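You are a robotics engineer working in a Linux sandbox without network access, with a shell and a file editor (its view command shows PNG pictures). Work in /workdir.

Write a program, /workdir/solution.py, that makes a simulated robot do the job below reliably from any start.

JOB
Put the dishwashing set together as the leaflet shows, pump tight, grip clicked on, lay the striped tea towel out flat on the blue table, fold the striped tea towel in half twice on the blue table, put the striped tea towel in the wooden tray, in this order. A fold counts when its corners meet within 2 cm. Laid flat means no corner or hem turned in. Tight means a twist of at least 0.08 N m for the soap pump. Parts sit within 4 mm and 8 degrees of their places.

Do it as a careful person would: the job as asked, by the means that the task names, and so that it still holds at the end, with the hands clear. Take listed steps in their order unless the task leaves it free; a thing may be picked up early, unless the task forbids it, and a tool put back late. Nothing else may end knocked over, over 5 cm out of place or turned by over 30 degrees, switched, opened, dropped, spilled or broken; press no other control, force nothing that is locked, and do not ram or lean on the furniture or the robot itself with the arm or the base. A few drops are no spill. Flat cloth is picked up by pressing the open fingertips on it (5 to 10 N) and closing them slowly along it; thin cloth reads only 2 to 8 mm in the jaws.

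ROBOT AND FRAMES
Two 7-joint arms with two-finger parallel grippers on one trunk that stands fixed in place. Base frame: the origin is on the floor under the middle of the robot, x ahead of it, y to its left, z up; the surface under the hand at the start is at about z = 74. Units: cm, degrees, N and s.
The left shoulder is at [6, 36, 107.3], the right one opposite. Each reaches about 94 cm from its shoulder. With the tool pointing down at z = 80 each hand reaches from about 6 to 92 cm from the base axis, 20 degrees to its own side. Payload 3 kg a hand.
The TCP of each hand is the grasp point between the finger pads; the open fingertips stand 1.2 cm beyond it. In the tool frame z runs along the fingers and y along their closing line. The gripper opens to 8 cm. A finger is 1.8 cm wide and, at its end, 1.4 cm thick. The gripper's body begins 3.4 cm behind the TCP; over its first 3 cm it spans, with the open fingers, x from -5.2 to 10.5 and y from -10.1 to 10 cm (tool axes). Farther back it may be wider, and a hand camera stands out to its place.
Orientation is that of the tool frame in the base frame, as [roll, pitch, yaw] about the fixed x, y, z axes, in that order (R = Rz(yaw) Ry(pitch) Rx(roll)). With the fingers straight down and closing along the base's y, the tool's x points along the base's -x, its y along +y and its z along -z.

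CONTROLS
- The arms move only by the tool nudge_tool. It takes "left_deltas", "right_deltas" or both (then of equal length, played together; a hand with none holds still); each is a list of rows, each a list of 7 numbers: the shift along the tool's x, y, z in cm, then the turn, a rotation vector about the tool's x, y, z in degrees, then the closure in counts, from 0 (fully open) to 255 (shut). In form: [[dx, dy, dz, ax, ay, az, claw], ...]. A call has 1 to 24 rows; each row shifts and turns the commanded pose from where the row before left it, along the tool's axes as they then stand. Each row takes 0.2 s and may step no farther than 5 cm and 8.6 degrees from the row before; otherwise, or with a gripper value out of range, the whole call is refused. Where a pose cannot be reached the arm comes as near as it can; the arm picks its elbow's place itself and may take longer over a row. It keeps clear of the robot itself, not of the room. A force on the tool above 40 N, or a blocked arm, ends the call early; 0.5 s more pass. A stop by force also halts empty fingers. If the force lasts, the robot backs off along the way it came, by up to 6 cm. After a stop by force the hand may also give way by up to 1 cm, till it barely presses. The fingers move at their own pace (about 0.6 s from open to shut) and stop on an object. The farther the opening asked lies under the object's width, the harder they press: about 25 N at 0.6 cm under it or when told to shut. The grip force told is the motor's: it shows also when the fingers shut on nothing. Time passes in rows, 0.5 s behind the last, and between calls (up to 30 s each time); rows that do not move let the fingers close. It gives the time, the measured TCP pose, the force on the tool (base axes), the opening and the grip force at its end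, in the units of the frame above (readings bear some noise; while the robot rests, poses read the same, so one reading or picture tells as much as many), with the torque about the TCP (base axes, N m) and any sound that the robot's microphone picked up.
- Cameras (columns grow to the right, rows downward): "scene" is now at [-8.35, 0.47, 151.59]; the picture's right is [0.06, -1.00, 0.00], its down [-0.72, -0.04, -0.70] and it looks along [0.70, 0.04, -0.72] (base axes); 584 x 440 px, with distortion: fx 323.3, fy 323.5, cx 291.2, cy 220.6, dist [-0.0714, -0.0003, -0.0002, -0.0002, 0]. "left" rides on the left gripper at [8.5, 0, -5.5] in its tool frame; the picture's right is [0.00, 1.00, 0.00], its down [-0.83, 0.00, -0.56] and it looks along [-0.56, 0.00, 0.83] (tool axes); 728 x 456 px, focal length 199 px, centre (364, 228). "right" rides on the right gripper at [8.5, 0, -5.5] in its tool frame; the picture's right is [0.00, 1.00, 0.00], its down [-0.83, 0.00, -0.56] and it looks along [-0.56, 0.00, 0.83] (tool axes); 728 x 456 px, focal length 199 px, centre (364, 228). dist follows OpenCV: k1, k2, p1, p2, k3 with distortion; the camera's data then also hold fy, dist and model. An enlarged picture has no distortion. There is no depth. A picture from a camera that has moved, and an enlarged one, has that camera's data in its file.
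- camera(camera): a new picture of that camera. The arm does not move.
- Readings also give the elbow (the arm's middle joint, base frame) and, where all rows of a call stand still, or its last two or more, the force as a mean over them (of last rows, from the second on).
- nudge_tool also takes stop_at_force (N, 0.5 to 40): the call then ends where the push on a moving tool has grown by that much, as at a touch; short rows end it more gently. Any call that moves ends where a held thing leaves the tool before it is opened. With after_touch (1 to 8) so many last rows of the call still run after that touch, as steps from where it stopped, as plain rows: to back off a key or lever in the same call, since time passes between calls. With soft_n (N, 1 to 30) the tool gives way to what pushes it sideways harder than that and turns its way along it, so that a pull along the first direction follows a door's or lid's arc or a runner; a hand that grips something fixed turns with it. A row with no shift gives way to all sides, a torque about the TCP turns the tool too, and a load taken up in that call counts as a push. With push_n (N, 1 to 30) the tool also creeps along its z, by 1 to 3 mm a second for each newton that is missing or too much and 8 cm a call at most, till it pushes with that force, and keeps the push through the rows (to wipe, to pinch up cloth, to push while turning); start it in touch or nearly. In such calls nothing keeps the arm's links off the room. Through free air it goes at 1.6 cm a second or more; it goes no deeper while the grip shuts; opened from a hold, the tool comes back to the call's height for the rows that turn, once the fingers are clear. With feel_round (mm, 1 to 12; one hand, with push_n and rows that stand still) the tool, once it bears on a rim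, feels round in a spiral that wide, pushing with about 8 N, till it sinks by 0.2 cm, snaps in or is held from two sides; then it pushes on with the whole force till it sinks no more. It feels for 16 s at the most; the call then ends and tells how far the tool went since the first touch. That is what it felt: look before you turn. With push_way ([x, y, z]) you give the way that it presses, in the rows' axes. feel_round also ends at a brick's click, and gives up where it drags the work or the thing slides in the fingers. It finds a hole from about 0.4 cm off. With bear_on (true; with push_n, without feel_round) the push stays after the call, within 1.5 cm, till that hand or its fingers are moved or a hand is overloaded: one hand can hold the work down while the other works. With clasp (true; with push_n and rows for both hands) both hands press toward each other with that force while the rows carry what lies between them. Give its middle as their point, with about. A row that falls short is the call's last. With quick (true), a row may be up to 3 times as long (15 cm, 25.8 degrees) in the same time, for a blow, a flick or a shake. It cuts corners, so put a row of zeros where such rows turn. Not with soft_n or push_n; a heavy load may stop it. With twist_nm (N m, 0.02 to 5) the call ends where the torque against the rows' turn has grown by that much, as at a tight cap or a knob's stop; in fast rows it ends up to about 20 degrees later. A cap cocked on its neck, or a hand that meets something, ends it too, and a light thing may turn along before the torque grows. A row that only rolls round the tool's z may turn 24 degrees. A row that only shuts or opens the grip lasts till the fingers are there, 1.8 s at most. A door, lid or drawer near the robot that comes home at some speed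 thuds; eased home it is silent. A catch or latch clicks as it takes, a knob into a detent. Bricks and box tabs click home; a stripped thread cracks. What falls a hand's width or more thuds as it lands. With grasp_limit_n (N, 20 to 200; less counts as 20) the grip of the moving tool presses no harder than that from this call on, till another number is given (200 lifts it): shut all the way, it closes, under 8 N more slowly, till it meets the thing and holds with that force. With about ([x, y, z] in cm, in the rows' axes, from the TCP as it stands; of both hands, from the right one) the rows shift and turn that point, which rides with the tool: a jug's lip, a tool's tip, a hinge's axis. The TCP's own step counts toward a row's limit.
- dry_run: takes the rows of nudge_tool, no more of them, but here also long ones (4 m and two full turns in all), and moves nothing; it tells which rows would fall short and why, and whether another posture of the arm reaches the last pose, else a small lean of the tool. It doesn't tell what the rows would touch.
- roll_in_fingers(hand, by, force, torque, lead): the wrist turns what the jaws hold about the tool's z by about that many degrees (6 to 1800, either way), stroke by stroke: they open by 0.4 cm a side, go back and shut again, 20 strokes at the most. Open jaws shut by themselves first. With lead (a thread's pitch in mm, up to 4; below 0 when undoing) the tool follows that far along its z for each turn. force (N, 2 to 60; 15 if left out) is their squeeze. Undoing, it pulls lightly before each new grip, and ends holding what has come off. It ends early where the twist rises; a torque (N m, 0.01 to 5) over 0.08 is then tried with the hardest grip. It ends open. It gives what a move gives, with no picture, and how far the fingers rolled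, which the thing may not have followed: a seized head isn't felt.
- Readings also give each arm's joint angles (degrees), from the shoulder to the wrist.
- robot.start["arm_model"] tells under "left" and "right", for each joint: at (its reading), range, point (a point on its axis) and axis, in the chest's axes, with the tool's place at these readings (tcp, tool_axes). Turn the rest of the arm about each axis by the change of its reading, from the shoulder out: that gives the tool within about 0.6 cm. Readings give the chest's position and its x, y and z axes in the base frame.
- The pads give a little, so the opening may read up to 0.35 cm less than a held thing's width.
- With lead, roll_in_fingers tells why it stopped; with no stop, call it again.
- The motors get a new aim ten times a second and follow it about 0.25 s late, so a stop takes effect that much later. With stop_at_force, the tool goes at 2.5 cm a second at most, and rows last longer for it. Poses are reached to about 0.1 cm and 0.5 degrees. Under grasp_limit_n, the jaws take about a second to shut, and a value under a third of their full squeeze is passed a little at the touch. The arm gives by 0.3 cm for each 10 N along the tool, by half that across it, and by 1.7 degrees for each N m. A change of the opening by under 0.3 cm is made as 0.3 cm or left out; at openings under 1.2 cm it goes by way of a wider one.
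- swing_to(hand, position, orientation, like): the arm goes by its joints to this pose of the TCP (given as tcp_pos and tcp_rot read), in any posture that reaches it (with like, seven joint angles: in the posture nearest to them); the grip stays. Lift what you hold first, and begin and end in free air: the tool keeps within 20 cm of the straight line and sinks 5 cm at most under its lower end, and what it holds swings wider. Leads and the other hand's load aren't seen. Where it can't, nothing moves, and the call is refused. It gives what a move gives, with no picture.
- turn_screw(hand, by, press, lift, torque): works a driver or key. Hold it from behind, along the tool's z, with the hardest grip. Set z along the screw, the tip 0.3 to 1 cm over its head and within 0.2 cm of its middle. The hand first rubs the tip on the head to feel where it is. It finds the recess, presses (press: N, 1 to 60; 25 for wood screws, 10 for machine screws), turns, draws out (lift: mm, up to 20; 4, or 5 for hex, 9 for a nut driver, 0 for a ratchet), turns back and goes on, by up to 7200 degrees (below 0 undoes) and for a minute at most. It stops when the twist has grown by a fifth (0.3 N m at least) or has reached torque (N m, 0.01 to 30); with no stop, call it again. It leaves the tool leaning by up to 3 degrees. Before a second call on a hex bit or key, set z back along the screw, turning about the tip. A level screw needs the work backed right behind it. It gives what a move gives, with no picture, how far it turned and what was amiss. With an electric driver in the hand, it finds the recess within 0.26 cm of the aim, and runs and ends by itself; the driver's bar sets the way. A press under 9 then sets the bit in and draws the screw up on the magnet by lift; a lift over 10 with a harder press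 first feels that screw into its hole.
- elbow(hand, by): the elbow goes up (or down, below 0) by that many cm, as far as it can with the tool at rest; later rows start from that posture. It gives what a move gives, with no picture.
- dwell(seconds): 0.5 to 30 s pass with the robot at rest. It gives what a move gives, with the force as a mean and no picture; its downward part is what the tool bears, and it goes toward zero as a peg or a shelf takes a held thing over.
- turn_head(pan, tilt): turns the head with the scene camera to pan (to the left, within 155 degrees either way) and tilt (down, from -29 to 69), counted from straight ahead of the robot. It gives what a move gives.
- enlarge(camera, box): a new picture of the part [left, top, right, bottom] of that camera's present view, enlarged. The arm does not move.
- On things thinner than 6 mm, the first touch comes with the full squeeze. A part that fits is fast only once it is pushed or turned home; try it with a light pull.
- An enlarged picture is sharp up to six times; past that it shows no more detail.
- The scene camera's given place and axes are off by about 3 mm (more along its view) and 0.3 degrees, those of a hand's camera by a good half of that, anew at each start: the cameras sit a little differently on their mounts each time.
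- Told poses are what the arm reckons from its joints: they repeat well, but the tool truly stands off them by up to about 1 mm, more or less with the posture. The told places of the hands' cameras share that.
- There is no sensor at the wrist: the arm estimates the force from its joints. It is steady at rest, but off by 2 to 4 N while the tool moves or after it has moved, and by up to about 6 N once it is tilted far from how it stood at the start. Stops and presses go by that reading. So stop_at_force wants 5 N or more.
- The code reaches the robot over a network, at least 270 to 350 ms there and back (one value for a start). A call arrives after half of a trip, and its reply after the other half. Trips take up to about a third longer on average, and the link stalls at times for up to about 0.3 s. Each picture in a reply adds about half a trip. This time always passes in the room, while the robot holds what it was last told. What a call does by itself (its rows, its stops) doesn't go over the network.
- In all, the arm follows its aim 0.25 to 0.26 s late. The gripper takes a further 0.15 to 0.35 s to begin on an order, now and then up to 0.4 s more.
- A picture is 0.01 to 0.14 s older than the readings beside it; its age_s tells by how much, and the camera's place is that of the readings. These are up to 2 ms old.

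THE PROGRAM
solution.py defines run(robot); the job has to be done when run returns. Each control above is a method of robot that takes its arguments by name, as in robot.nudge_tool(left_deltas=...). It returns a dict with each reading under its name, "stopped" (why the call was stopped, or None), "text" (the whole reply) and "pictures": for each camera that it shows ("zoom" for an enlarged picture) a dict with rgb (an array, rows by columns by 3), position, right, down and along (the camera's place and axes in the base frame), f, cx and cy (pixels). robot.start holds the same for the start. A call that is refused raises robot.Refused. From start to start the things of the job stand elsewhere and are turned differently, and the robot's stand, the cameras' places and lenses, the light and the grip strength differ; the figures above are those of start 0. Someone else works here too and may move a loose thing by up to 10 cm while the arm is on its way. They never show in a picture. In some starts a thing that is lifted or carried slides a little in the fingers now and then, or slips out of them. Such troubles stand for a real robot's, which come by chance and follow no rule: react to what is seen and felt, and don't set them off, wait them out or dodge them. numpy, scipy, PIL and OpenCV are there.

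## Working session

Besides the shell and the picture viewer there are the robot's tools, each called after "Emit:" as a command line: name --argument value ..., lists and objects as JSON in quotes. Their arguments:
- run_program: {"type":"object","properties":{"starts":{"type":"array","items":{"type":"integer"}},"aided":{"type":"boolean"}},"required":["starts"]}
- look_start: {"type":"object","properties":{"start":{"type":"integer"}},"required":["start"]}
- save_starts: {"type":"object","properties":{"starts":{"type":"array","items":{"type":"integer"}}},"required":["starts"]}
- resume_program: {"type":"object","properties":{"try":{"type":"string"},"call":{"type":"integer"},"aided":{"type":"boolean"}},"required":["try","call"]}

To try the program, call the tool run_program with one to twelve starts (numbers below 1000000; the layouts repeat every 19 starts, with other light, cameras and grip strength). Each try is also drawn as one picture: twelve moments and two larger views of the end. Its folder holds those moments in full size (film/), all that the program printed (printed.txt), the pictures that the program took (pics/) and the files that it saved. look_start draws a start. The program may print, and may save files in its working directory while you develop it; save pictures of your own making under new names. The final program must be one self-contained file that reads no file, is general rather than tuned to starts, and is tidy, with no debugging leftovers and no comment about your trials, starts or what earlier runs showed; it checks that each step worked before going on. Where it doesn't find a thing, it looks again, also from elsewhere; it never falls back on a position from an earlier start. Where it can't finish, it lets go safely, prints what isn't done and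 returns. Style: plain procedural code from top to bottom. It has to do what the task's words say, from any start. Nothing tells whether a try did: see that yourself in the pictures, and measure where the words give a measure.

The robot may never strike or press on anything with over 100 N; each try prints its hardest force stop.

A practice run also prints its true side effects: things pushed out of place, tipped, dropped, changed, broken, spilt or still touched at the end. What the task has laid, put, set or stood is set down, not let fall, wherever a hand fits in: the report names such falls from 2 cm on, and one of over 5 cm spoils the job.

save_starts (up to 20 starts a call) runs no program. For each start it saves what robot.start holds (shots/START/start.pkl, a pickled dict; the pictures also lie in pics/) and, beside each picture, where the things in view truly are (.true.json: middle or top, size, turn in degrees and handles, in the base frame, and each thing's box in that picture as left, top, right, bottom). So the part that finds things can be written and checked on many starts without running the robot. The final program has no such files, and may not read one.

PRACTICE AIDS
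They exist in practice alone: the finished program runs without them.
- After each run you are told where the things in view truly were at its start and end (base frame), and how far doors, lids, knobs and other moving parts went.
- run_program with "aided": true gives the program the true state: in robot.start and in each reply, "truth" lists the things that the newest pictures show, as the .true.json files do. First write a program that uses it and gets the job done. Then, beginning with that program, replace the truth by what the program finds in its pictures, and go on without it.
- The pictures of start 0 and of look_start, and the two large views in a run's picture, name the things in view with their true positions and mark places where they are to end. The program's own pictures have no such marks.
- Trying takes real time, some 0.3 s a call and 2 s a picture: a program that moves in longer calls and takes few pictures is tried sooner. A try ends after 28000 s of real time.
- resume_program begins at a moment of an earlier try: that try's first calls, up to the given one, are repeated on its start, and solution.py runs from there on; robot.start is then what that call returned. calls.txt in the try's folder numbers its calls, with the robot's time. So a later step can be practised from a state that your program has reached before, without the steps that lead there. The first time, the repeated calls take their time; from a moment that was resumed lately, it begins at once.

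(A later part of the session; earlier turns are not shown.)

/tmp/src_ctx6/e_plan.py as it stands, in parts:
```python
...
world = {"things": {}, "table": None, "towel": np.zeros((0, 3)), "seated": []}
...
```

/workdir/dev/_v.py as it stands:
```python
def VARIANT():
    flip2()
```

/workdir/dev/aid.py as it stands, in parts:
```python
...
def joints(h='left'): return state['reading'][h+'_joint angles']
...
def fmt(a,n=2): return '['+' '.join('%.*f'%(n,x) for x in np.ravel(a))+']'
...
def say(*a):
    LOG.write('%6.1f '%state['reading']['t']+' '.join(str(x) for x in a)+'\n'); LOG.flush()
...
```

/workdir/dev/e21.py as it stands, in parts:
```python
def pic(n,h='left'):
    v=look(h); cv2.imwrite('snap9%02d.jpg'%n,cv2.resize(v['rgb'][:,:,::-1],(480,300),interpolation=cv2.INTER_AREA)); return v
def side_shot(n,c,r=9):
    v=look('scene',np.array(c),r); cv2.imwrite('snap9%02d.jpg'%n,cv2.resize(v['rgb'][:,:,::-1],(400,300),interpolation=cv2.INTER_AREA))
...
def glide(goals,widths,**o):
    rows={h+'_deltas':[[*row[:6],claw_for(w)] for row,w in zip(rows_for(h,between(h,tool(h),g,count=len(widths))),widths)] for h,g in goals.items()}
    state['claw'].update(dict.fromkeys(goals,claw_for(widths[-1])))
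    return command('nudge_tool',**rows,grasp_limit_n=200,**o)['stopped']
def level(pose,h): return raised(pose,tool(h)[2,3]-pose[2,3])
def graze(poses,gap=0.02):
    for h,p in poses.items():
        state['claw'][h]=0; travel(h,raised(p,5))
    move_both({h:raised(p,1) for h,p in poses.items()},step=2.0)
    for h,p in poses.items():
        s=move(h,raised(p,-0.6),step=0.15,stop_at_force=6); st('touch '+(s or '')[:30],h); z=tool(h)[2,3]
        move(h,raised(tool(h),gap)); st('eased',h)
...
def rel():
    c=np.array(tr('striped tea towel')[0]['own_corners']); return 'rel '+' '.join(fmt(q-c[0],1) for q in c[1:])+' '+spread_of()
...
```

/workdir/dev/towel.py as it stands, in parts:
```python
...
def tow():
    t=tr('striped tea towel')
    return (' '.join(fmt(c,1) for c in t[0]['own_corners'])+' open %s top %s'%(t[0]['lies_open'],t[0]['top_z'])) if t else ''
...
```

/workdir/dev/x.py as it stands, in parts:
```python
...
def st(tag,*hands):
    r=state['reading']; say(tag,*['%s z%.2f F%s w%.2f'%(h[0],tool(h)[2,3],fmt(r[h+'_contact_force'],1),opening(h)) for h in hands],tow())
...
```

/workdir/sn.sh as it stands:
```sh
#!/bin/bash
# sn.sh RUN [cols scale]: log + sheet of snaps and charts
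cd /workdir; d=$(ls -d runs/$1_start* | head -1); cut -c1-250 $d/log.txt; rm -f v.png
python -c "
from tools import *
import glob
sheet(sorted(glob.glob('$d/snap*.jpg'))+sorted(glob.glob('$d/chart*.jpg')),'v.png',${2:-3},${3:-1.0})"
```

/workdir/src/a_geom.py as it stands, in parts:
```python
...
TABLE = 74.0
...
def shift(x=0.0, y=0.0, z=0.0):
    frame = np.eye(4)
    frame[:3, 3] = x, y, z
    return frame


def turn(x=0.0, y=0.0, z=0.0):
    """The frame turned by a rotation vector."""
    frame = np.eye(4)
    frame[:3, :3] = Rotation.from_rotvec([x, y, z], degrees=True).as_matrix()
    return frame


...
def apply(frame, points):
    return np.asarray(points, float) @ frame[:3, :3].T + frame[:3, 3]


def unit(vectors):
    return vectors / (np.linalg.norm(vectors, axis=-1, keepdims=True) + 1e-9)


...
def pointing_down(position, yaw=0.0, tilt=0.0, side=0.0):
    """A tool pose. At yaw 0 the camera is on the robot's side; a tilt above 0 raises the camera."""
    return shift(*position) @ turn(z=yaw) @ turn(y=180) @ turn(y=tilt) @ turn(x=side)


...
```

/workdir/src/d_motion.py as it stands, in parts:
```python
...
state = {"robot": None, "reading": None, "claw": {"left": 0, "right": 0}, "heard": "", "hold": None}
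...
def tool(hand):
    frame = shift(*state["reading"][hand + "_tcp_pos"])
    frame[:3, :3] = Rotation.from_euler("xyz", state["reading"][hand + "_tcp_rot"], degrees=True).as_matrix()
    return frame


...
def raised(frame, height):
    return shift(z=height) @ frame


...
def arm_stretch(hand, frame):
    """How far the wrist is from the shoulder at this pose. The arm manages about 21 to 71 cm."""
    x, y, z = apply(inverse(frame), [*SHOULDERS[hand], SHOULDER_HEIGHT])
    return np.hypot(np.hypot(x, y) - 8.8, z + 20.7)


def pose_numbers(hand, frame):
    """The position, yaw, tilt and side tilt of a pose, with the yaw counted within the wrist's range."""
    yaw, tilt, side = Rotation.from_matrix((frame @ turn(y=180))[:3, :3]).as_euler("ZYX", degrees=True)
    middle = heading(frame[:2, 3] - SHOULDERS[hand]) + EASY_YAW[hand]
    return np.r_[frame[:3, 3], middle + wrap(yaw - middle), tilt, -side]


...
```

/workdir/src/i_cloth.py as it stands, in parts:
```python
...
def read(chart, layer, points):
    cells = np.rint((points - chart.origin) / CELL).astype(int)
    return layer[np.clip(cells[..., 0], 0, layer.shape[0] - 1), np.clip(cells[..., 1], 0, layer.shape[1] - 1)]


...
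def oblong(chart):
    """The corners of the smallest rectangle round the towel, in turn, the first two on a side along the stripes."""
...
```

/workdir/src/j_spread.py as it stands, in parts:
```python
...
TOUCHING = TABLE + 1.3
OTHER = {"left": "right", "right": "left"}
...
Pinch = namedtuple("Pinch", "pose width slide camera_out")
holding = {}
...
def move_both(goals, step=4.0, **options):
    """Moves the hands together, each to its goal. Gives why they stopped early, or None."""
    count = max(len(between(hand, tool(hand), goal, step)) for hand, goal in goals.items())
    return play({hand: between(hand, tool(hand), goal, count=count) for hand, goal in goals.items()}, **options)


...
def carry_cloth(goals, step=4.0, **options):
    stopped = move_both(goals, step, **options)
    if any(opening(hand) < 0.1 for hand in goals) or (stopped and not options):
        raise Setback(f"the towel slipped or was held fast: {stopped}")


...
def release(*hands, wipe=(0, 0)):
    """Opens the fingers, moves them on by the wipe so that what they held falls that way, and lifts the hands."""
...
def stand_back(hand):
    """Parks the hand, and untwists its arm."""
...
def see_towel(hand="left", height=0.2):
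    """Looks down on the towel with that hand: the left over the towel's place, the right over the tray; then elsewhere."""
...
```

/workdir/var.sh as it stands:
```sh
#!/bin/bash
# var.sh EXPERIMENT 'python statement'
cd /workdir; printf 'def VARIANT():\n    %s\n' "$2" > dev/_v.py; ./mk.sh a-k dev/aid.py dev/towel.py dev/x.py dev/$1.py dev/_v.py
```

```bash
cd /workdir && for r in 034 039 042 043 044; do echo == $r; cut -c1-210 $(ls -d runs/${r}_start* | head -1)/log.txt | grep -v trial; done
```

```text
== 034
 715.2 table ((39.9, 99.9), (-65.0, 55.0)) leaflet None [41.1 -28.3 74.3] [72.5 -28.3 74.1] [72.1 16.7 74.5] [41.1 16.4 74.1] open 0.99 top 74.6
 722.0 chart #0 area 1.05 [41.1 -28.3 74.3] [72.5 -28.3 74.1] [72.1 16.7 74.5] [41.1 16.4 74.1] open 0.99 top 74.6
 722.0 flat [45.2 45.8 45.6 45.8 45.6 45.4 45.6 45.4 45.2 45.4 45.0 45.8] [32.5 31.9 32.1 32.5 32.3 32.1 32.3 32.1 32.3 32.3 32.1 32.1]
 728.5 take right [71.4 -4.7 75.3 180.2 -0.0 -0.0] -0.0 6
 728.5 take left [42.8 -4.8 75.3 -179.8 -0.0 -0.0] -0.0 6
 751.9 pressed r z75.41 F6.6 l z75.43 F8.5
 757.3    ! nudge_tool stopped in row 7 (right hand): the held thing left the tool; the commanded pose is now the measured one []
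 759.2 pinch 0.25 0.25 [41.3 -26.5 74.3] [72.8 -25.9 74.1] [72.2 14.2 74.6] [41.0 13.9 74.1] open 0.9 top 76.0
 781.5 released ('right', 'left') {'wipe': array([ 0. , -4.5])} [41.3 0.3 74.1] [71.5 -1.1 74.3] [72.2 -3.4 75.6] [41.4 -3.5 74.7] open 0.53 top 75.9
 795.6 chart #1 area 0.55 [41.3 0.3 74.1] [71.5 -1.1 74.3] [72.2 -3.4 75.6] [41.4 -3.5 74.7] open 0.53 top 75.9
 795.6 oblong [41.05 0.56 41.30 -24.42 73.72 -24.09 73.48 0.88] B hem [56.40 -0.40] T hem [56.80 -3.45] ends [57.26 0.72] [57.51 -24.26]
 821.5 pressed l z75.44 F5.8 r z75.41 F7.8
 830.1   close dt 8.6 l w0.22 z75.44 F[0.4 -0.2 6.3] r w0.28 z75.40 F[0.3 0.1 7.8] inner 2.1 1.6 outer 1.8 1.6 dy [-0.3 0.4 -0.3 -0.6]
 833.6   HANG drop [13.9 13.2 13.9 14.5] dx [-1.9 0.8 2.5 -2.7] dy [0.9 0.1 -4.5 -3.9] 0.22 0.28
 837.8   at 36.4 17 [33.3 -0.1 77.3] [36.1 -1.0 77.8] [36.4 -5.6 77.1] [32.1 -5.0 76.9] open 0.11 top 93.0
 839.9   at 36.4 9 [34.7 0.1 69.3] [37.3 -0.9 70.0] [39.0 -5.6 69.5] [33.9 -4.7 68.7] open 0.1 top 84.9
 842.2   at 47.9 3 [37.7 -0.6 69.5] [39.5 -1.9 70.0] [39.1 -7.0 69.4] [36.8 -5.6 69.4] open 0.22 top 79.0
 844.6   at 60.9 2.5 [47.7 -0.4 74.2] [47.9 -1.1 74.1] [47.6 -6.7 74.1] [46.9 -5.2 74.6] open 0.26 top 78.4
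 845.9   at 64.1 1 [49.8 -0.7 74.2] [50.1 -1.5 74.1] [50.0 -7.1 74.1] [49.3 -5.6 74.6] open 0.26 top 77.1
 852.7 released ('left', 'right') {'wipe': array([4.5, 0. ])} [49.8 -0.8 74.3] [50.1 -1.5 74.1] [50.0 -7.1 74.1] [49.4 -5.5 74.7] open 0.28 top 76.5
 852.7 MAXD 6.31
 860.7 chart #2 area 0.29 [49.8 -0.8 74.3] [50.1 -1.5 74.1] [50.0 -7.1 74.1] [49.4 -5.5 74.7] open 0.28 top 76.5
== 039
 715.2 table ((39.9, 99.9), (-65.0, 55.0)) leaflet None [41.1 -28.3 74.3] [72.5 -28.3 74.1] [72.1 16.7 74.5] [41.1 16.4 74.1] open 0.99 top 74.6
 722.0 chart #0 area 1.05 [41.1 -28.3 74.3] [72.5 -28.3 74.1] [72.1 16.7 74.5] [41.1 16.4 74.1] open 0.99 top 74.6
 722.0 flat [45.9 45.0 45.5 45.3 45.5 45.7 45.3 45.7 45.9 45.7 45.9 45.2] [32.0 32.2 32.2 32.4 32.0 32.0 32.0 32.2 32.4 32.0 32.0 32.4]
 727.6 take right [71.4 -5.8 75.3 180.2 -0.0 -0.0] -0.0 6
 727.6 take left [42.8 -5.9 75.3 -179.8 -0.0 -0.0] -0.0 6
 750.8 pressed r z75.40 F8.5 l z75.44 F7.8
 757.5 pinch 0.25 0.25 [41.5 -26.4 74.3] [73.0 -25.5 74.1] [72.1 14.5 74.6] [41.0 14.0 74.1] open 0.9 top 76.0
 778.1 released ('right', 'left') {'wipe': array([ 0. , -4.5])} [43.2 0.3 74.1] [74.7 0.0 74.9] [74.5 0.7 74.9] [43.5 0.8 74.2] open 0.52 top 75.0
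 792.4 chart #1 area 0.53 [43.2 0.3 74.1] [74.7 0.0 74.9] [74.5 0.7 74.9] [43.5 0.8 74.2] open 0.52 top 75.0
 792.4 oblong [75.3 -22.4 75.3 1.2 43.1 1.2 43.1 -22.4]
 801.8 left [44.7 -0.4 75.3 -50.0 -9.0 -0.0]
 801.8 right [44.7 -20.8 75.3 50.0 -9.0 0.0]
 815.7    ! nudge_tool stopped in row 3 (right hand): the force on the tool passed its limit at 40 N (the readings are from after the stop); the commande []
 817.4 pressed l z75.37 F5.8 r z75.33 F5.3
 819.4    ! nudge_tool stopped in row 3 (left hand): the force on the tool passed its limit at 40 N (the readings are from after the stop); the commanded []
 821.2    ! nudge_tool stopped in row 1 (right hand): the force on the tool passed its limit at 40 N (the readings are from after the stop); the commande []
 821.2 shut stopped in row 3 (left hand): the force on the tool passed its limit at 40 N (the readings are from after the stop); the commanded pose is now the measured one 3.800000000000068 0.31 0.28 [1.1, -1.5
 823.7   at 10 [46.3 -1.9 85.2] [1.0 -1.7 0.2] [46.3 -2.2 85.5] [71.2 0.3 74.9] [71.0 0.9 75.0] [51.0 -9.4 75.6] open 0.4 top 86.2
 827.0   at 36 [35.2 -0.9 111.3] [1.3 -1.3 -0.3] [35.2 -1.2 111.7] [35.9 -2.6 82.4] [36.3 -14.3 76.0] [35.6 -10.9 97.0] open 0.11 top 112.1
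 830.0   at 20 [35.9 -0.7 95.2] [1.9 -1.9 1.2] [36.0 -1.0 95.5] [37.8 -4.6 66.5] [32.7 -16.1 60.3] [35.9 -11.9 80.5] open 0.1 top 96.2
 832.4   at 12 [49.9 -0.8 87.4] [0.0 -0.1 1.7] [49.9 -1.1 87.6] [39.5 -3.7 63.1] [37.4 -16.0 57.7] [48.7 -17.6 74.1] open 0.2 top 88.3
 834.9   at 8 [66.9 -0.7 83.1] [1.7 -2.2 1.6] [66.9 -1.0 83.4] [43.1 -2.5 74.1] [37.7 -15.6 75.5] [60.2 -22.0 74.1] open 0.38 top 84.1
 837.1   at 10 [61.9 -0.8 85.3] [-0.2 -1.1 0.3] [61.9 -1.1 85.6] [43.1 -2.5 74.1] [37.7 -15.5 75.5] [60.2 -22.1 74.1] open 0.34 top 86.2
 838.7   at 9 [54.9 -0.7 84.3] [0.0 -0.4 0.9] [54.9 -1.1 84.6] [43.1 -2.5 74.1] [37.7 -15.6 75.5] [60.4 -21.9 74.1] open 0.3 top 85.2
 838.7 offset [-2.90 -10.05]
 843.2   at 3 [43.5 -12.0 78.4] [0.8 0.0 0.7] [43.5 -12.3 78.6] [45.2 -4.4 74.1] [35.8 -14.6 74.5] [55.9 -28.1 74.1] open 0.26 top 79.3
 844.6   at 0.7 [43.3 -12.0 76.0] [0.4 -2.3 3.0] [43.3 -12.3 76.3] [45.0 -4.6 74.1] [35.5 -14.9 74.6] [55.8 -28.1 74.1] open 0.26 top 78.2
 849.2 open [40.4 -10.2 74.9] [45.0 -4.6 74.1] [35.4 -15.1 74.7] [55.8 -28.1 74.1] open 0.27 top 78.1
 852.0 MAXD 25.86 [40.4 -10.2 74.8] [45.0 -4.6 74.1] [35.5 -14.9 74.4] [55.8 -28.1 74.1] open 0.27 top 78.1
 864.9 chart #2 area 0.28 [40.4 -10.2 74.8] [45.0 -4.6 74.1] [35.5 -14.9 74.4] [55.8 -28.1 74.1] open 0.27 top 78.1
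 864.9 oblong [39.0 -4.9 40.4 -32.1 57.5 -31.3 56.1 -4.1] [27.2 17.1]
== 042
 862.3 table ((39.9, 99.9), (-65.0, 55.0)) leaflet None [41.2 -1.7 74.1] [72.7 -2.1 75.0] [72.5 -1.3 75.1] [41.5 -1.3 74.2] open 0.52 top 75.3
 868.9 chart #0 area 0.54 [41.2 -1.7 74.1] [72.7 -2.1 75.0] [72.5 -1.3 75.1] [41.5 -1.3 74.2] open 0.52 top 75.3
 868.9 oblong [73.7 -24.4 73.7 -0.8 41.1 -0.8 41.1 -24.4]
 874.7 left [71.6 -2.8 75.3 50.0 -9.0 0.0] True
 874.7 right [71.7 -22.6 75.3 -50.0 0.0 0.0] True
 890.1 touch stopped in row 9 (left hand):  l z75.41 F[2.9 -0.4 3.0] w8.01 [41.2 -1.7 74.1] [72.7 -2.1 75.0] [72.5 -1.3 75.1] [41.5 -1.3 74.2] open 0.52 top 75.3
 891.1 eased l z75.39 F[3.7 -1.1 2.3] w8.01 [41.2 -1.7 74.1] [72.7 -2.1 75.0] [72.5 -1.3 75.1] [41.5 -1.3 74.2] open 0.52 top 75.3
 894.0 touch stopped in row 10 (right hand) r z75.24 F[1.9 -0.3 -0.3] w8.01 [41.2 -1.7 74.1] [72.7 -2.1 75.0] [72.5 -1.3 75.1] [41.5 -1.3 74.2] open 0.52 top 75.3
 895.1 eased r z75.24 F[1.8 -0.2 -0.4] w8.01 [41.2 -1.7 74.1] [72.7 -2.1 75.0] [72.5 -1.3 75.1] [41.5 -1.3 74.2] open 0.52 top 75.3
 899.8 shut l z75.37 F[2.8 1.9 1.4] w0.31 r z75.30 F[4.0 -3.1 -2.1] w0.25 [42.0 -1.3 74.1] [70.8 -3.3 74.5] [71.1 -3.1 76.8] [42.3 -0.9 74.2] open 0.43 top 77.2
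 899.8 radius 12.880192658521466
 901.7   at 9 5 [66.4 -4.0 80.2] [2.2 4.4 -0.8] [42.0 -1.3 74.1] [66.9 -3.4 79.4] [67.1 -3.2 81.6] [42.3 -0.9 74.2] open 0.39 top 81.7
 903.8   at 2 9 [59.5 -4.0 84.2] [1.2 9.0 -1.9] [42.0 -1.3 74.1] [60.0 -3.4 83.4] [60.3 -3.2 85.6] [42.3 -0.9 74.2] open 0.29 top 85.6
 906.2   at -5 8 [52.4 -4.0 83.2] [2.0 13.2 -4.1] [42.0 -1.3 74.1] [52.9 -3.3 82.3] [53.1 -3.2 84.6] [42.3 -0.9 74.2] open 0.23 top 84.6
 908.3   at -10.8 3.0 [46.5 -4.0 78.2] [1.3 15.7 -4.2] [42.0 -1.3 74.1] [47.1 -3.3 77.4] [47.3 -3.2 79.7] [42.2 -1.0 74.2] open 0.2 top 79.7
 911.6 open [42.0 -1.3 74.1] [44.9 -3.4 76.2] [46.7 -3.4 79.3] [42.1 -0.9 74.2] open 0.21 top 79.6
 914.3 wiped [42.0 -1.3 74.1] [44.6 -3.4 76.1] [46.4 -3.3 79.1] [42.1 -0.9 74.2] open 0.22 top 79.1
 917.1 MAXD 6.93 [42.0 -1.3 74.1] [44.7 -3.4 76.1] [46.4 -3.2 79.1] [42.1 -0.9 74.2] open 0.22 top 79.1
 923.9 chart #1 area 0.23 [42.0 -1.3 74.1] [44.7 -3.4 76.1] [46.4 -3.2 79.1] [42.1 -0.9 74.2] open 0.22 top 79.1
== 043
 862.3 table ((39.9, 99.9), (-65.0, 55.0)) leaflet None [41.2 -1.7 74.1] [72.7 -2.1 75.0] [72.5 -1.3 75.1] [41.5 -1.3 74.2] open 0.52 top 75.3
 868.9 chart #0 area 0.54 [41.2 -1.7 74.1] [72.7 -2.1 75.0] [72.5 -1.3 75.1] [41.5 -1.3 74.2] open 0.52 top 75.3
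 868.9 oblong [73.7 -24.4 73.7 -0.8 41.1 -0.8 41.1 -24.4]
 874.7 left [71.6 -2.8 75.3 -130.0 9.0 -0.0] True
 874.7 right [71.7 -22.6 75.3 130.0 -0.0 -0.0] True
 890.1 touch stopped in row 9 (left hand):  l z75.40 F[2.0 0.0 2.9] w8.01 [41.2 -1.7 74.1] [72.7 -2.1 75.0] [72.5 -1.3 75.1] [41.5 -1.3 74.2] open 0.52 top 75.3
 891.2 eased l z75.40 F[2.2 0.1 3.2] w8.01 [41.2 -1.7 74.1] [72.7 -2.1 75.0] [72.5 -1.3 75.1] [41.5 -1.3 74.2] open 0.52 top 75.3
 894.2 touch stopped in row 11 (right hand) r z75.24 F[0.8 -0.6 -0.4] w8.01 [41.2 -1.7 74.1] [72.7 -2.1 75.0] [72.5 -1.3 75.1] [41.5 -1.3 74.2] open 0.52 top 75.3
 895.4 eased r z75.24 F[0.7 -0.5 -0.6] w8.01 [41.2 -1.7 74.1] [72.7 -2.1 75.0] [72.5 -1.3 75.1] [41.5 -1.3 74.2] open 0.52 top 75.3
 900.1 shut l z75.40 F[2.4 -0.6 2.9] w0.39 r z75.26 F[5.0 -0.2 -2.6] w0.28 [42.2 -1.0 74.1] [71.2 -3.1 75.6] [71.4 -2.7 76.6] [42.4 -0.7 74.2] open 0.44 top 77.3
 900.1 radius 12.880192658521466
 902.0   at 9 5 [66.3 -4.0 80.3] [1.0 -1.2 1.4] [42.2 -1.0 74.1] [67.2 -3.0 80.5] [67.5 -2.6 81.5] [42.4 -0.7 74.2] open 0.39 top 81.9
 904.1   at 2 8 [59.5 -4.1 83.2] [1.7 -1.0 2.0] [42.2 -1.0 74.1] [60.4 -3.2 83.4] [60.6 -2.7 84.4] [42.4 -0.7 74.2] open 0.29 top 84.8
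 906.2   at -5.4 3.0 [52.0 -4.1 78.4] [2.9 -0.5 0.9] [42.2 -1.0 74.1] [52.9 -3.1 78.5] [53.1 -2.7 79.6] [42.4 -0.7 74.2] open 0.25 top 80.0
 909.5 open [42.2 -1.0 74.1] [51.9 -4.5 78.9] [51.5 -3.8 80.0] [42.4 -0.7 74.2] open 0.26 top 80.0
 912.2 wiped [42.3 -0.9 74.1] [46.3 -5.4 77.1] [42.6 -3.4 79.1] [42.5 -0.5 74.2] open 0.25 top 79.1
 915.5 wiped [42.8 -0.1 74.1] [40.1 -3.0 74.7] [39.4 -1.0 74.0] [43.1 0.3 74.2] open 0.26 top 78.0
 918.2 MAXD 4.36 [42.9 -0.1 74.1] [40.1 -2.7 75.2] [39.6 -0.7 74.0] [43.1 0.3 74.2] open 0.27 top 76.5
 930.3 chart #1 area 0.23 [42.9 -0.1 74.1] [40.1 -2.7 75.2] [39.6 -0.7 74.0] [43.1 0.3 74.2] open 0.27 top 76.5
== 044
 862.3 table ((39.9, 99.9), (-65.0, 55.0)) leaflet None [41.2 -1.7 74.1] [72.7 -2.1 75.0] [72.5 -1.3 75.1] [41.5 -1.3 74.2] open 0.52 top 75.3
 868.9 chart #0 area 0.54 [41.2 -1.7 74.1] [72.7 -2.1 75.0] [72.5 -1.3 75.1] [41.5 -1.3 74.2] open 0.52 top 75.3
 868.9 oblong [73.7 -24.4 73.7 -0.8 41.1 -0.8 41.1 -24.4]
 875.3 left [71.6 -2.8 75.3 -130.0 9.0 -0.0] True
 875.3 right [71.7 -22.6 75.3 130.0 -0.0 -0.0] True
 891.8 touch stopped in row 10 (left hand): l z75.37 F[2.3 -0.7 1.6] w8.01 [41.2 -1.7 74.1] [72.7 -2.1 75.0] [72.5 -1.3 75.1] [41.5 -1.3 74.2] open 0.52 top 75.3
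 892.9 eased l z75.37 F[2.1 -1.2 1.1] w8.01 [41.2 -1.7 74.1] [72.7 -2.1 75.0] [72.5 -1.3 75.1] [41.5 -1.3 74.2] open 0.52 top 75.3
 895.8 touch stopped in row 10 (right hand) r z75.24 F[1.2 0.8 -2.3] w8.01 [41.2 -1.7 74.1] [72.7 -2.1 75.0] [72.5 -1.3 75.1] [41.5 -1.3 74.2] open 0.52 top 75.3
 896.8 eased r z75.25 F[1.4 0.4 -2.2] w8.01 [41.2 -1.7 74.1] [72.7 -2.1 75.0] [72.5 -1.3 75.1] [41.5 -1.3 74.2] open 0.52 top 75.3
 901.5 shut l z75.40 F[2.4 -2.3 2.2] w0.31 r z75.23 F[0.6 -0.9 -1.2] w0.25 [42.1 -1.1 74.1] [71.0 -3.2 75.6] [71.4 -2.8 76.7] [42.3 -0.7 74.2] open 0.45 top 77.6
 901.5 radius 12.880196473218732
 903.5   at 9 5 [66.3 -4.0 80.1] [2.6 -2.3 -0.3] [42.1 -1.1 74.1] [66.9 -2.7 79.8] [67.0 -2.5 81.5] [42.3 -0.8 74.2] open 0.4 top 81.8
 906.3   at 2 8 [59.5 -4.1 83.4] [2.1 -1.2 0.2] [42.1 -1.1 74.1] [59.6 -2.6 83.1] [59.6 -2.5 84.8] [42.3 -0.8 74.2] open 0.31 top 85.2
 908.4   at -4.4 3.0 [53.0 -4.0 78.3] [1.3 -1.7 1.3] [42.1 -1.1 74.1] [52.9 -2.5 77.9] [52.9 -2.4 79.6] [42.3 -0.8 74.2] open 0.27 top 79.8
 911.6 open [42.1 -1.1 74.1] [51.9 -2.9 79.4] [51.5 -1.9 80.2] [42.3 -0.8 74.2] open 0.26 top 82.0
 913.9 wiped [42.1 -1.1 74.1] [46.9 -3.1 78.6] [45.6 -1.1 78.0] [42.3 -0.8 74.2] open 0.27 top 79.3
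 916.7 wiped [42.1 -1.1 74.1] [44.1 -3.4 75.9] [42.2 -1.7 75.8] [42.3 -0.7 74.2] open 0.27 top 80.0
 919.4 rel [2.0 -2.1 1.9] [0.0 -0.8 1.9] [0.2 0.4 0.1] MAXD 3.57 [42.1 -1.1 74.1] [44.1 -3.2 76.0] [42.1 -1.9 76.0] [42.3 -0.7 74.2] open 0.27 top 79.8
 927.2 chart #1 area 0.28 [42.1 -1.1 74.1] [44.1 -3.2 76.0] [42.1 -1.9 76.0] [42.3 -0.7 74.2] open 0.27 top 79.8
```

```bash
cd /workdir
cat >> dev/e21.py <<'E'
def posed(position,camera,lean):
    """upright pose with the camera at that heading, then leaning by the vector (degrees)"""
    return shift(*position)@turn(-lean[1],lean[0],0)@pointing_down([0,0,0],camera-180)
def flip3(s=2.1,slide=1.4,reach=10.0,high=1.2,a=10,b=45,twist=85,gap=3.0,wipe=4.0,top=9.5):
    o=oblong(see_towel()[0]); f=world['table'][0][0]; say('oblong',fmt(o,1))
    for h in OTHER: stand_back(h)
    tips={'left':max(o,key=lambda p:p[0]+p[1])+[-0.4,-0.2],'right':max(o,key=lambda p:p[0]-p[1])+[-0.4,0.2]}; S={'left':1,'right':-1}
    xf=o[:,0].mean(); P={}; Q={}; A={}
    for h in tips:
        d=unit(np.array([-1.,-S[h]]))
        for A[h] in range(a,-20,-2):
            P[h]=posed([*(tips[h]+s*d),TOUCHING+0.01*abs(A[h])],S[h]*48,-A[h]*d); P[h][:2,3]-=1.2*P[h][:2,2]
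            if arm_stretch(h,P[h])<69: break
        say(h,fmt(pose_numbers(h,P[h]),1),A[h]); Q[h]=shift(*slide*d)@P[h]; holding[h]=Pinch(P[h],8,0,True)
    graze(P)
    glide({h:level(Q[h],h) for h in P},np.linspace(8,0,15)[1:]); glide({h:tool(h) for h in P},[0]); st('shut',*P)
    T={h:apply(Q[h],[0,0,1.2]) for h in P}; R=T['left'][0]-xf; say('radius',R)
    def at(x,hh,share,out=0):
        G={}
        for h in P:
            lean=(A[h]+(b-A[h])*share**0.8)*turn(z=S[h]*(45+90*min(1,share*1.2)))[:2,0]
            G[h]=posed([xf+x-out*0.707,T[h][1]+S[h]*out*0.707,TABLE+hh],S[h]*(48-twist*share),lean)@shift(z=-1.2)
        return G
    for x,hh,share in ((R-2.5,5,0.1),(5,top-0.5,0.35),(0,top,0.6),(-5.5,top-2.5,0.85),(-reach,high+2,1),(-reach,high,1)):
        G=at(x,hh,share); carry_cloth(G,step=1.5); say('  at',x,hh,*[fmt(pose_numbers(h,tool(h))-pose_numbers(h,G[h]),1) for h in P],fmt(state['reading']['left_contact_force'],1),tow())
        if share==0.6: side_shot(0,[xf-3,-12,80],16)
    side_shot(1,[xf-8,-12,76],16); pic(2); pic(3,'right'); say('q',fmt(joints('left'),0),fmt(joints('right'),0))
    glide(at(-reach,high,1),[gap]); say('open',tow()); pic(4)
    glide(at(-reach,high,1,wipe),[gap]*5); say('wiped',tow()); pic(5); pic(6,'right')
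    holding.clear(); move_both({h:raised(tool(h),10) for h in P},step=2); say(rel(),tow())
    return see_towel()[0]
E
grep -n "def pointing_down" -A6 src/a_geom.py; grep -n "def turn" -A6 src/a_geom.py; ./var.sh e21 'flip3()'
```

```text
53:def pointing_down(position, yaw=0.0, tilt=0.0, side=0.0):
54-    """A tool pose. At yaw 0 the camera is on the robot's side; a tilt above 0 raises the camera."""
55-    return shift(*position) @ turn(z=yaw) @ turn(y=180) @ turn(y=tilt) @ turn(x=side)
56-
57-
58-# ---------------------------------------------------------------- shapes
59-
22:def turn(x=0.0, y=0.0, z=0.0):
23-    """The frame turned by a rotation vector."""
24-    frame = np.eye(4)
25-    frame[:3, :3] = Rotation.from_rotvec([x, y, z], degrees=True).as_matrix()
26-    return frame
27-
28-
2330 solution.py
```

Emit:
resume_program --try "028_start18" --call 413 --aided true

```text
start 18: the program crashed; ended at 916 s after 26 calls; force stops 0; side effects: st grid on the floor; st pad1 on the floor; st pad2 on the floor; st bottle on the floor; st pump on the floor; st soap on the floor; picture: runs/045_start18/film.png
truly, at the start (base frame, cm): stoneware organizer middle [71.6, 26.5, 75.5], turned -102.0 degrees; drain insert middle [58.0, 20.5, 76.3], turned -15.0 degrees; scouring pad middle [64.9, 45.8, 76.5], turned -130.0 degrees; scouring pad middle [47.2, 13.4, 76.5], turned -122.0 degrees; amber soap bottle middle [70.8, -2.8, 79.1], turned 87.0 degrees; brush cup middle [47.3, -3.6, 75.4], turned 3.0 degrees; dish soap cake middle [54.3, 8.9, 74.6], turned -20.0 degrees; pot brush head middle [47.1, 21.9, 76.3], turned -96.0 degrees; soap pump middle [51.2, 6.6, 76.2], turned 33.0 degrees; pot brush grip middle [61.5, -1.3, 75.8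], turned 40.0 degrees; striped tea towel middle [68.0, -15.7, 76.7], its own corners [[69.4, -14.0, 74.3], [78.9, -8.5, 76.7], [66.7, -10.9, 79.8], [62.1, -27.8, 74.1]], 16% lying open; blue table top [69.9, -5.0, 74.0], turned -90.0 degrees; tray top [60.0, -42.0, 74.5], turned -90.0 degrees; pump stand middle [57.5, 34.0, 78.2], turned -90.0 degrees; wooden tray middle [60.0, -42.0, 75.1], turned -90.0 degrees
truly, at the end (base frame, cm): stoneware organizer middle [68.9, 40.0, 75.5], turned -82.0 degrees; drain insert middle [37.2, 67.5, 2.8], turned 31.0 degrees; scouring pad middle [42.8, 79.5, 1.7], turned 155.0 degrees; scouring pad middle [41.8, 75.5, 2.9], turned 154.0 degrees; amber soap bottle middle [55.7, 70.5, 2.9], turned 90.0 degrees; brush cup middle [-231.0, -580.0, -5998.7], turned -24.0 degrees; dish soap cake middle [30.0, 69.8, 2.1], turned -24.0 degrees; pot brush head middle [38.6, 71.0, 2.8], turned 133.0 degrees; soap pump middle [37.5, 75.3, 2.8], turned -93.0 degrees; pot brush grip middle [36.0, 79.4, 2.3], turned -146.0 degrees; striped tea towel middle [50.8, -12.4, 75.3], its own corners [[41.8, -1.4, 74.1], [50.8, -3.8, 81.7], [50.2, -3.3, 81.9], [42.6, -0.9, 74.2]], 27% lying open; blue table top [69.9, -5.0, 74.0], turned -90.0 degrees; tray top [60.0, -42.0, 74.5], turned -90.0 degrees; wooden tray middle [60.0, -42.0, 75.1], turned -90.0 degrees; pump stand middle [57.5, 34.0, 78.2], turned -90.0 degrees
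Traceback (most recent call last):
  File "solution.py", line 2252, in run
    VARIANT()
    ~~~~~~~^^
  File "solution.py", line 2330, in VARIANT
    flip3()
    ~~~~~^^
  File "solution.py", line 2325, in flip3
    glide(at(-reach,high,1),[gap]); say('open',tow()); pic(4)
    ~~~~~^^^^^^^^^^^^^^^^^^^^^^^^^
  File "solution.py", line 2200, in glide
    return command('nudge_tool',**rows,grasp_limit_n=200,**o)['stopped']
           ~~~~~~~^^^^^^^^^^^^^^^^^^^^^^^^^^^^^^^^^^^^^^^^^^^
  File "solution.py", line 2039, in command
    r=_command(name,**k)
  File "solution.py", line 511, in command
    raise Setback(f"a move was refused: {refusal}") from None
<run_path>.Setback: a move was refused: row 1 steps farther than a row can; nothing moved
```

```bash
cd /workdir && ./sn.sh 045
```

```text
 862.3 table ((39.9, 99.9), (-65.0, 55.0)) leaflet None [41.2 -1.7 74.1] [72.7 -2.1 75.0] [72.5 -1.3 75.1] [41.5 -1.3 74.2] open 0.52 top 75.3
 868.9 chart #0 area 0.54 [41.2 -1.7 74.1] [72.7 -2.1 75.0] [72.5 -1.3 75.1] [41.5 -1.3 74.2] open 0.52 top 75.3
 868.9 oblong [73.7 -24.4 73.7 -0.8 41.1 -0.8 41.1 -24.4]
 875.3 left [71.9 -2.4 75.4 -132.0 -6.0 0.3] 6
 875.3 right [72.0 -22.9 75.4 132.0 -10.0 -0.5] 10
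 892.4 touch stopped in row 11 (left hand): l z75.36 F[2.8 0.6 2.5] w8.01 [41.2 -1.7 74.1] [72.7 -2.1 75.0] [72.5 -1.3 75.1] [41.5 -1.3 74.2] open 0.52 top 75.3
 893.4 eased l z75.37 F[2.8 0.9 2.4] w8.01 [41.2 -1.7 74.1] [72.7 -2.1 75.0] [72.5 -1.3 75.1] [41.5 -1.3 74.2] open 0.52 top 75.3
 896.6 touch stopped in row 12 (right hand) r z75.36 F[1.1 1.6 -1.6] w8.01 [41.2 -1.7 74.1] [72.7 -2.1 75.0] [72.5 -1.3 75.1] [41.5 -1.3 74.2] open 0.52 top 75.3
 897.7 eased r z75.39 F[1.7 1.4 -0.2] w8.01 [41.2 -1.7 74.1] [72.7 -2.1 75.0] [72.5 -1.3 75.1] [41.5 -1.3 74.2] open 0.52 top 75.3
 902.5 shut l z75.41 F[4.0 -2.0 4.1] w0.25 r z75.41 F[0.8 -1.5 0.5] w0.36 [41.8 -1.4 74.1] [71.6 -2.8 75.3] [71.3 -3.1 76.0] [42.6 -0.9 74.2] open 0.47 top 76.5
 902.5 radius 13.425125504657629
 904.1   at 10.925125504657629 5 [-0.1 -0.0 -0.1 0.3 0.2 0.2] [0.0 0.0 -0.1 -0.3 0.1 -0.4] [1.8 -0.9 1.4] [41.8 -1.5 74.1] [69.1 -2.7 79.9] [68.7 -2.9 80.7] [42.6 -0.9 74.2] open 0.45 top 81.3
 906.2   at 5 9.0 [-0.1 -0.2 0.1 -0.2 0.0 -0.3] [-0.1 0.2 0.0 0.3 0.0 0.4] [2.3 -6.3 0.5] [41.8 -1.4 74.1] [63.2 -3.1 84.0] [62.8 -2.9 84.6] [42.7 -0.9 74.2] open 0.36 top 85.2
 908.3   at 0 9.5 [-0.0 -0.4 -0.0 0.0 -0.2 -0.0] [-0.1 0.5 0.0 0.1 -0.1 0.0] [0.8 -14.5 0.5] [41.8 -1.4 74.1] [58.0 -3.3 84.7] [57.4 -2.9 85.2] [42.7 -0.9 74.2] open 0.31 top 85.2
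 911.4   at -5.5 7.0 [0.0 -0.4 0.1 0.5 0.3 -0.7] [-0.1 0.4 0.1 -0.1 0.2 0.8] [2.0 -25.0 1.2] [41.8 -1.4 74.1] [51.9 -3.7 82.6] [51.3 -3.2 82.8] [42.7 -0.9 74.2] open 0.28 top 83.1
 912.6    ! nudge_tool  ['left hand out of reach, approached as far as the arm can: row 2 (row 2: joint 6 at its end (1 is at the shoulder); short by 1.2 cm and 3.0 degrees)', 'right hand out of reach, approached as far as the arm can: row 2 (row 2: 
 912.6   miss flip3 [4.9 4.6]
 912.6   at -10.0 3.2 [3.6 -0.5 3.2 12.4 -5.7 -7.3] [3.5 0.4 3.0 -11.5 -5.3 8.0] [1.2 -28.3 0.9] [41.8 -1.4 74.1] [50.9 -3.7 81.8] [50.4 -3.2 82.1] [42.6 -0.9 74.2] open 0.27 top 82.1
 913.7    ! nudge_tool  ['left hand out of reach, approached as far as the arm can: row 1 (row 1: joint 6 at its end (1 is at the shoulder); short by 1.1 cm and 2.0 degrees)', 'right hand out of reach, approached as far as the arm can: row 1 (row 1: 
 913.7   miss flip3 [6.2 5.7]
 913.7   at -10.0 1.2 [3.5 -0.6 5.1 11.7 -5.3 -7.2] [3.2 0.3 4.7 -10.7 -5.0 7.6] [1.4 -28.7 0.2] [41.8 -1.4 74.1] [50.8 -3.8 81.7] [50.2 -3.3 81.9] [42.6 -0.9 74.2] open 0.27 top 81.9
 913.7 q [30 37 11 135 2 -33 -173] [-43 42 45 156 -12 -34 -210]
```

View /workdir/v.png

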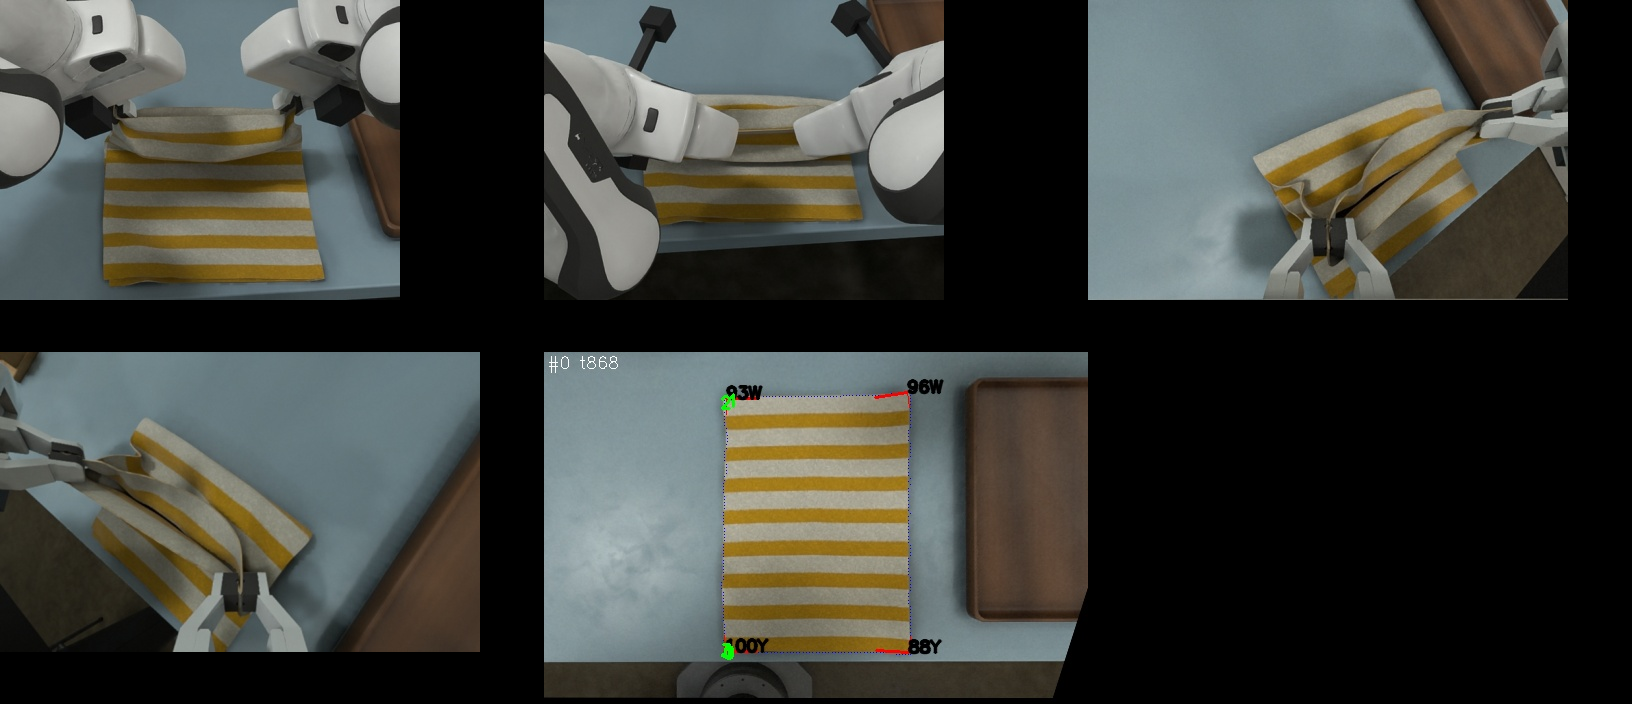

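```bash
cd /workdir && python - <<'E'
s=open('dev/e21.py').read()
s=s.replace("T[h][1]+S[h]*out*0.707,","T[h][1]+S[h]*(out*0.707-narrow*share),").replace("wipe=4.0,top=9.5)","wipe=4.0,top=9.5,narrow=0.7)")
s=s.replace("glide(at(-reach,high,1),[gap]); say('open'","glide({h:tool(h) for h in P},[gap]); say('open'")
open('dev/e21.py','w').write(s)
E
./var.sh e21 'flip3(b=20,reach=9.5,wipe=5)'
```

```text
2330 solution.py
```

Emit:
resume_program --try "028_start18" --call 413 --aided true

```text
start 18: the program ran to its end; ended at 952 s after 37 calls; force stops 0; side effects: st grid on the floor; st pad1 on the floor; st pad2 on the floor; st bottle on the floor; st pump on the floor; st soap on the floor; picture: runs/046_start18/film.png
truly, at the start (base frame, cm): stoneware organizer middle [71.6, 26.5, 75.5], turned -102.0 degrees; drain insert middle [58.0, 20.5, 76.3], turned -15.0 degrees; scouring pad middle [64.9, 45.8, 76.5], turned -130.0 degrees; scouring pad middle [47.2, 13.4, 76.5], turned -122.0 degrees; amber soap bottle middle [70.8, -2.8, 79.1], turned 87.0 degrees; brush cup middle [47.3, -3.6, 75.4], turned 3.0 degrees; dish soap cake middle [54.3, 8.9, 74.6], turned -20.0 degrees; pot brush head middle [47.1, 21.9, 76.3], turned -96.0 degrees; soap pump middle [51.2, 6.6, 76.2], turned 33.0 degrees; pot brush grip middle [61.5, -1.3, 75.8], turned 40.0 degrees; striped tea towel middle [68.0, -15.7, 76.7], its own corners [[69.4, -14.0, 74.3], [78.9, -8.5, 76.7], [66.7, -10.9, 79.8], [62.1, -27.8, 74.1]], 16% lying open; blue table top [69.9, -5.0, 74.0], turned -90.0 degrees; tray top [60.0, -42.0, 74.5], turned -90.0 degrees; pump stand middle [57.5, 34.0, 78.2], turned -90.0 degrees; wooden tray middle [60.0, -42.0, 75.1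], turned -90.0 degrees
truly, at the end (base frame, cm): stoneware organizer middle [68.9, 40.0, 75.5], turned -82.0 degrees; drain insert middle [37.2, 67.5, 2.8], turned 31.0 degrees; scouring pad middle [42.8, 79.5, 1.7], turned 155.0 degrees; scouring pad middle [41.8, 75.5, 2.9], turned 154.0 degrees; amber soap bottle middle [55.7, 70.5, 2.9], turned 90.0 degrees; brush cup middle [-231.0, -580.0, -5998.7], turned -24.0 degrees; dish soap cake middle [30.0, 69.8, 2.1], turned -24.0 degrees; pot brush head middle [38.6, 71.0, 2.8], turned 133.0 degrees; soap pump middle [37.5, 75.3, 2.8], turned -93.0 degrees; pot brush grip middle [36.0, 79.4, 2.3], turned -146.0 degrees; striped tea towel middle [45.9, -16.9, 74.7], its own corners [[39.2, -5.2, 74.1], [47.3, -7.0, 76.4], [38.3, -6.9, 74.0], [40.2, -4.8, 74.2]], 25% lying open; blue table top [69.9, -5.0, 74.0], turned -90.0 degrees; tray top [60.0, -42.0, 74.5], turned -90.0 degrees
```

```bash
cd /workdir && ./sn.sh 046 | tail -14
```

```text
 896.9 eased r z75.40 F[1.3 0.6 -1.6] w7.98 [41.2 -1.7 74.1] [72.7 -2.1 75.0] [72.5 -1.3 75.1] [41.5 -1.3 74.2] open 0.52 top 75.3
 901.7 shut l z75.42 F[3.6 -1.6 5.0] w0.36 r z75.42 F[1.9 -1.7 0.7] w0.25 [41.5 -1.6 74.1] [71.5 -2.7 75.4] [71.2 -2.8 76.0] [42.5 -0.9 74.2] open 0.48 top 76.3
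 901.7 radius 13.425125504657629
 904.0   at 10.925125504657629 5 [-0.0 -0.1 -0.1 -0.0 0.3 0.2] [-0.1 0.1 -0.1 -0.3 0.2 -0.1] [2.3 -1.1 -0.2] [41.5 -1.6 74.1] [69.2 -2.9 80.0] [68.9 -3.0 80.7] [42.5 -1.0 74.2] open 0.45 top 81.0
 905.8   at 5 9.0 [0.0 0.1 -0.0 -0.2 -0.1 -0.2] [0.0 0.0 -0.0 -0.0 -0.3 -0.2] [3.3 -2.0 0.2] [41.5 -1.6 74.1] [63.3 -3.2 84.1] [63.1 -3.1 84.7] [42.5 -1.0 74.2] open 0.36 top 85.0
 907.7   at 0 9.5 [-0.0 -0.1 0.1 0.1 -0.3 -0.1] [-0.1 0.1 0.1 0.3 0.2 0.1] [1.5 -4.1 -1.6] [41.5 -1.6 74.1] [58.1 -3.8 84.9] [57.8 -3.6 85.4] [42.5 -1.0 74.2] open 0.29 top 85.4
 910.3   at -5.5 7.0 [0.0 -0.2 0.1 0.3 0.1 0.1] [0.0 0.1 0.0 -0.1 0.1 0.5] [2.4 -8.7 2.4] [41.5 -1.6 74.1] [52.4 -4.4 82.5] [52.0 -4.1 83.1] [42.5 -1.0 74.2] open 0.26 top 83.1
 912.2   at -9.5 3.2 [-0.1 -0.3 0.1 -0.0 0.4 -0.5] [0.0 0.2 0.1 -0.1 0.5 0.2] [1.2 -16.7 2.4] [41.5 -1.6 74.1] [48.1 -4.7 78.8] [47.8 -4.4 79.3] [42.6 -0.9 74.2] open 0.25 top 79.3
 913.5   at -9.5 1.2 [0.1 -0.2 0.3 -0.0 -0.1 -0.1] [-0.1 0.2 0.2 0.3 0.3 -0.1] [2.2 -19.3 4.5] [41.6 -1.3 74.1] [48.3 -4.6 77.0] [48.0 -4.3 77.5] [42.7 -0.6 74.2] open 0.25 top 77.5
 913.5 q [26 38 9 123 -67 1 -118] [13 29 -7 149 -49 -21 -161]
 922.8 open [41.4 -1.7 74.1] [46.3 -5.4 76.1] [44.1 -5.4 78.3] [42.6 -1.0 74.2] open 0.25 top 78.3
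 925.4 wiped [39.2 -5.2 74.1] [47.3 -7.0 76.4] [43.9 -7.0 78.2] [40.2 -4.8 74.2] open 0.25 top 78.2
 929.1 rel [8.1 -1.8 2.3] [-0.9 -1.7 -0.1] [1.0 0.4 0.1] MAXD 9.32 [39.2 -5.2 74.1] [47.3 -7.0 76.4] [38.3 -6.9 74.0] [40.2 -4.8 74.2] open 0.25 top 77.8
 950.9 chart #1 area 0.22 [39.2 -5.2 74.1] [47.3 -7.0 76.4] [38.3 -6.9 74.0] [40.2 -4.8 74.2] open 0.25 top 77.8
```

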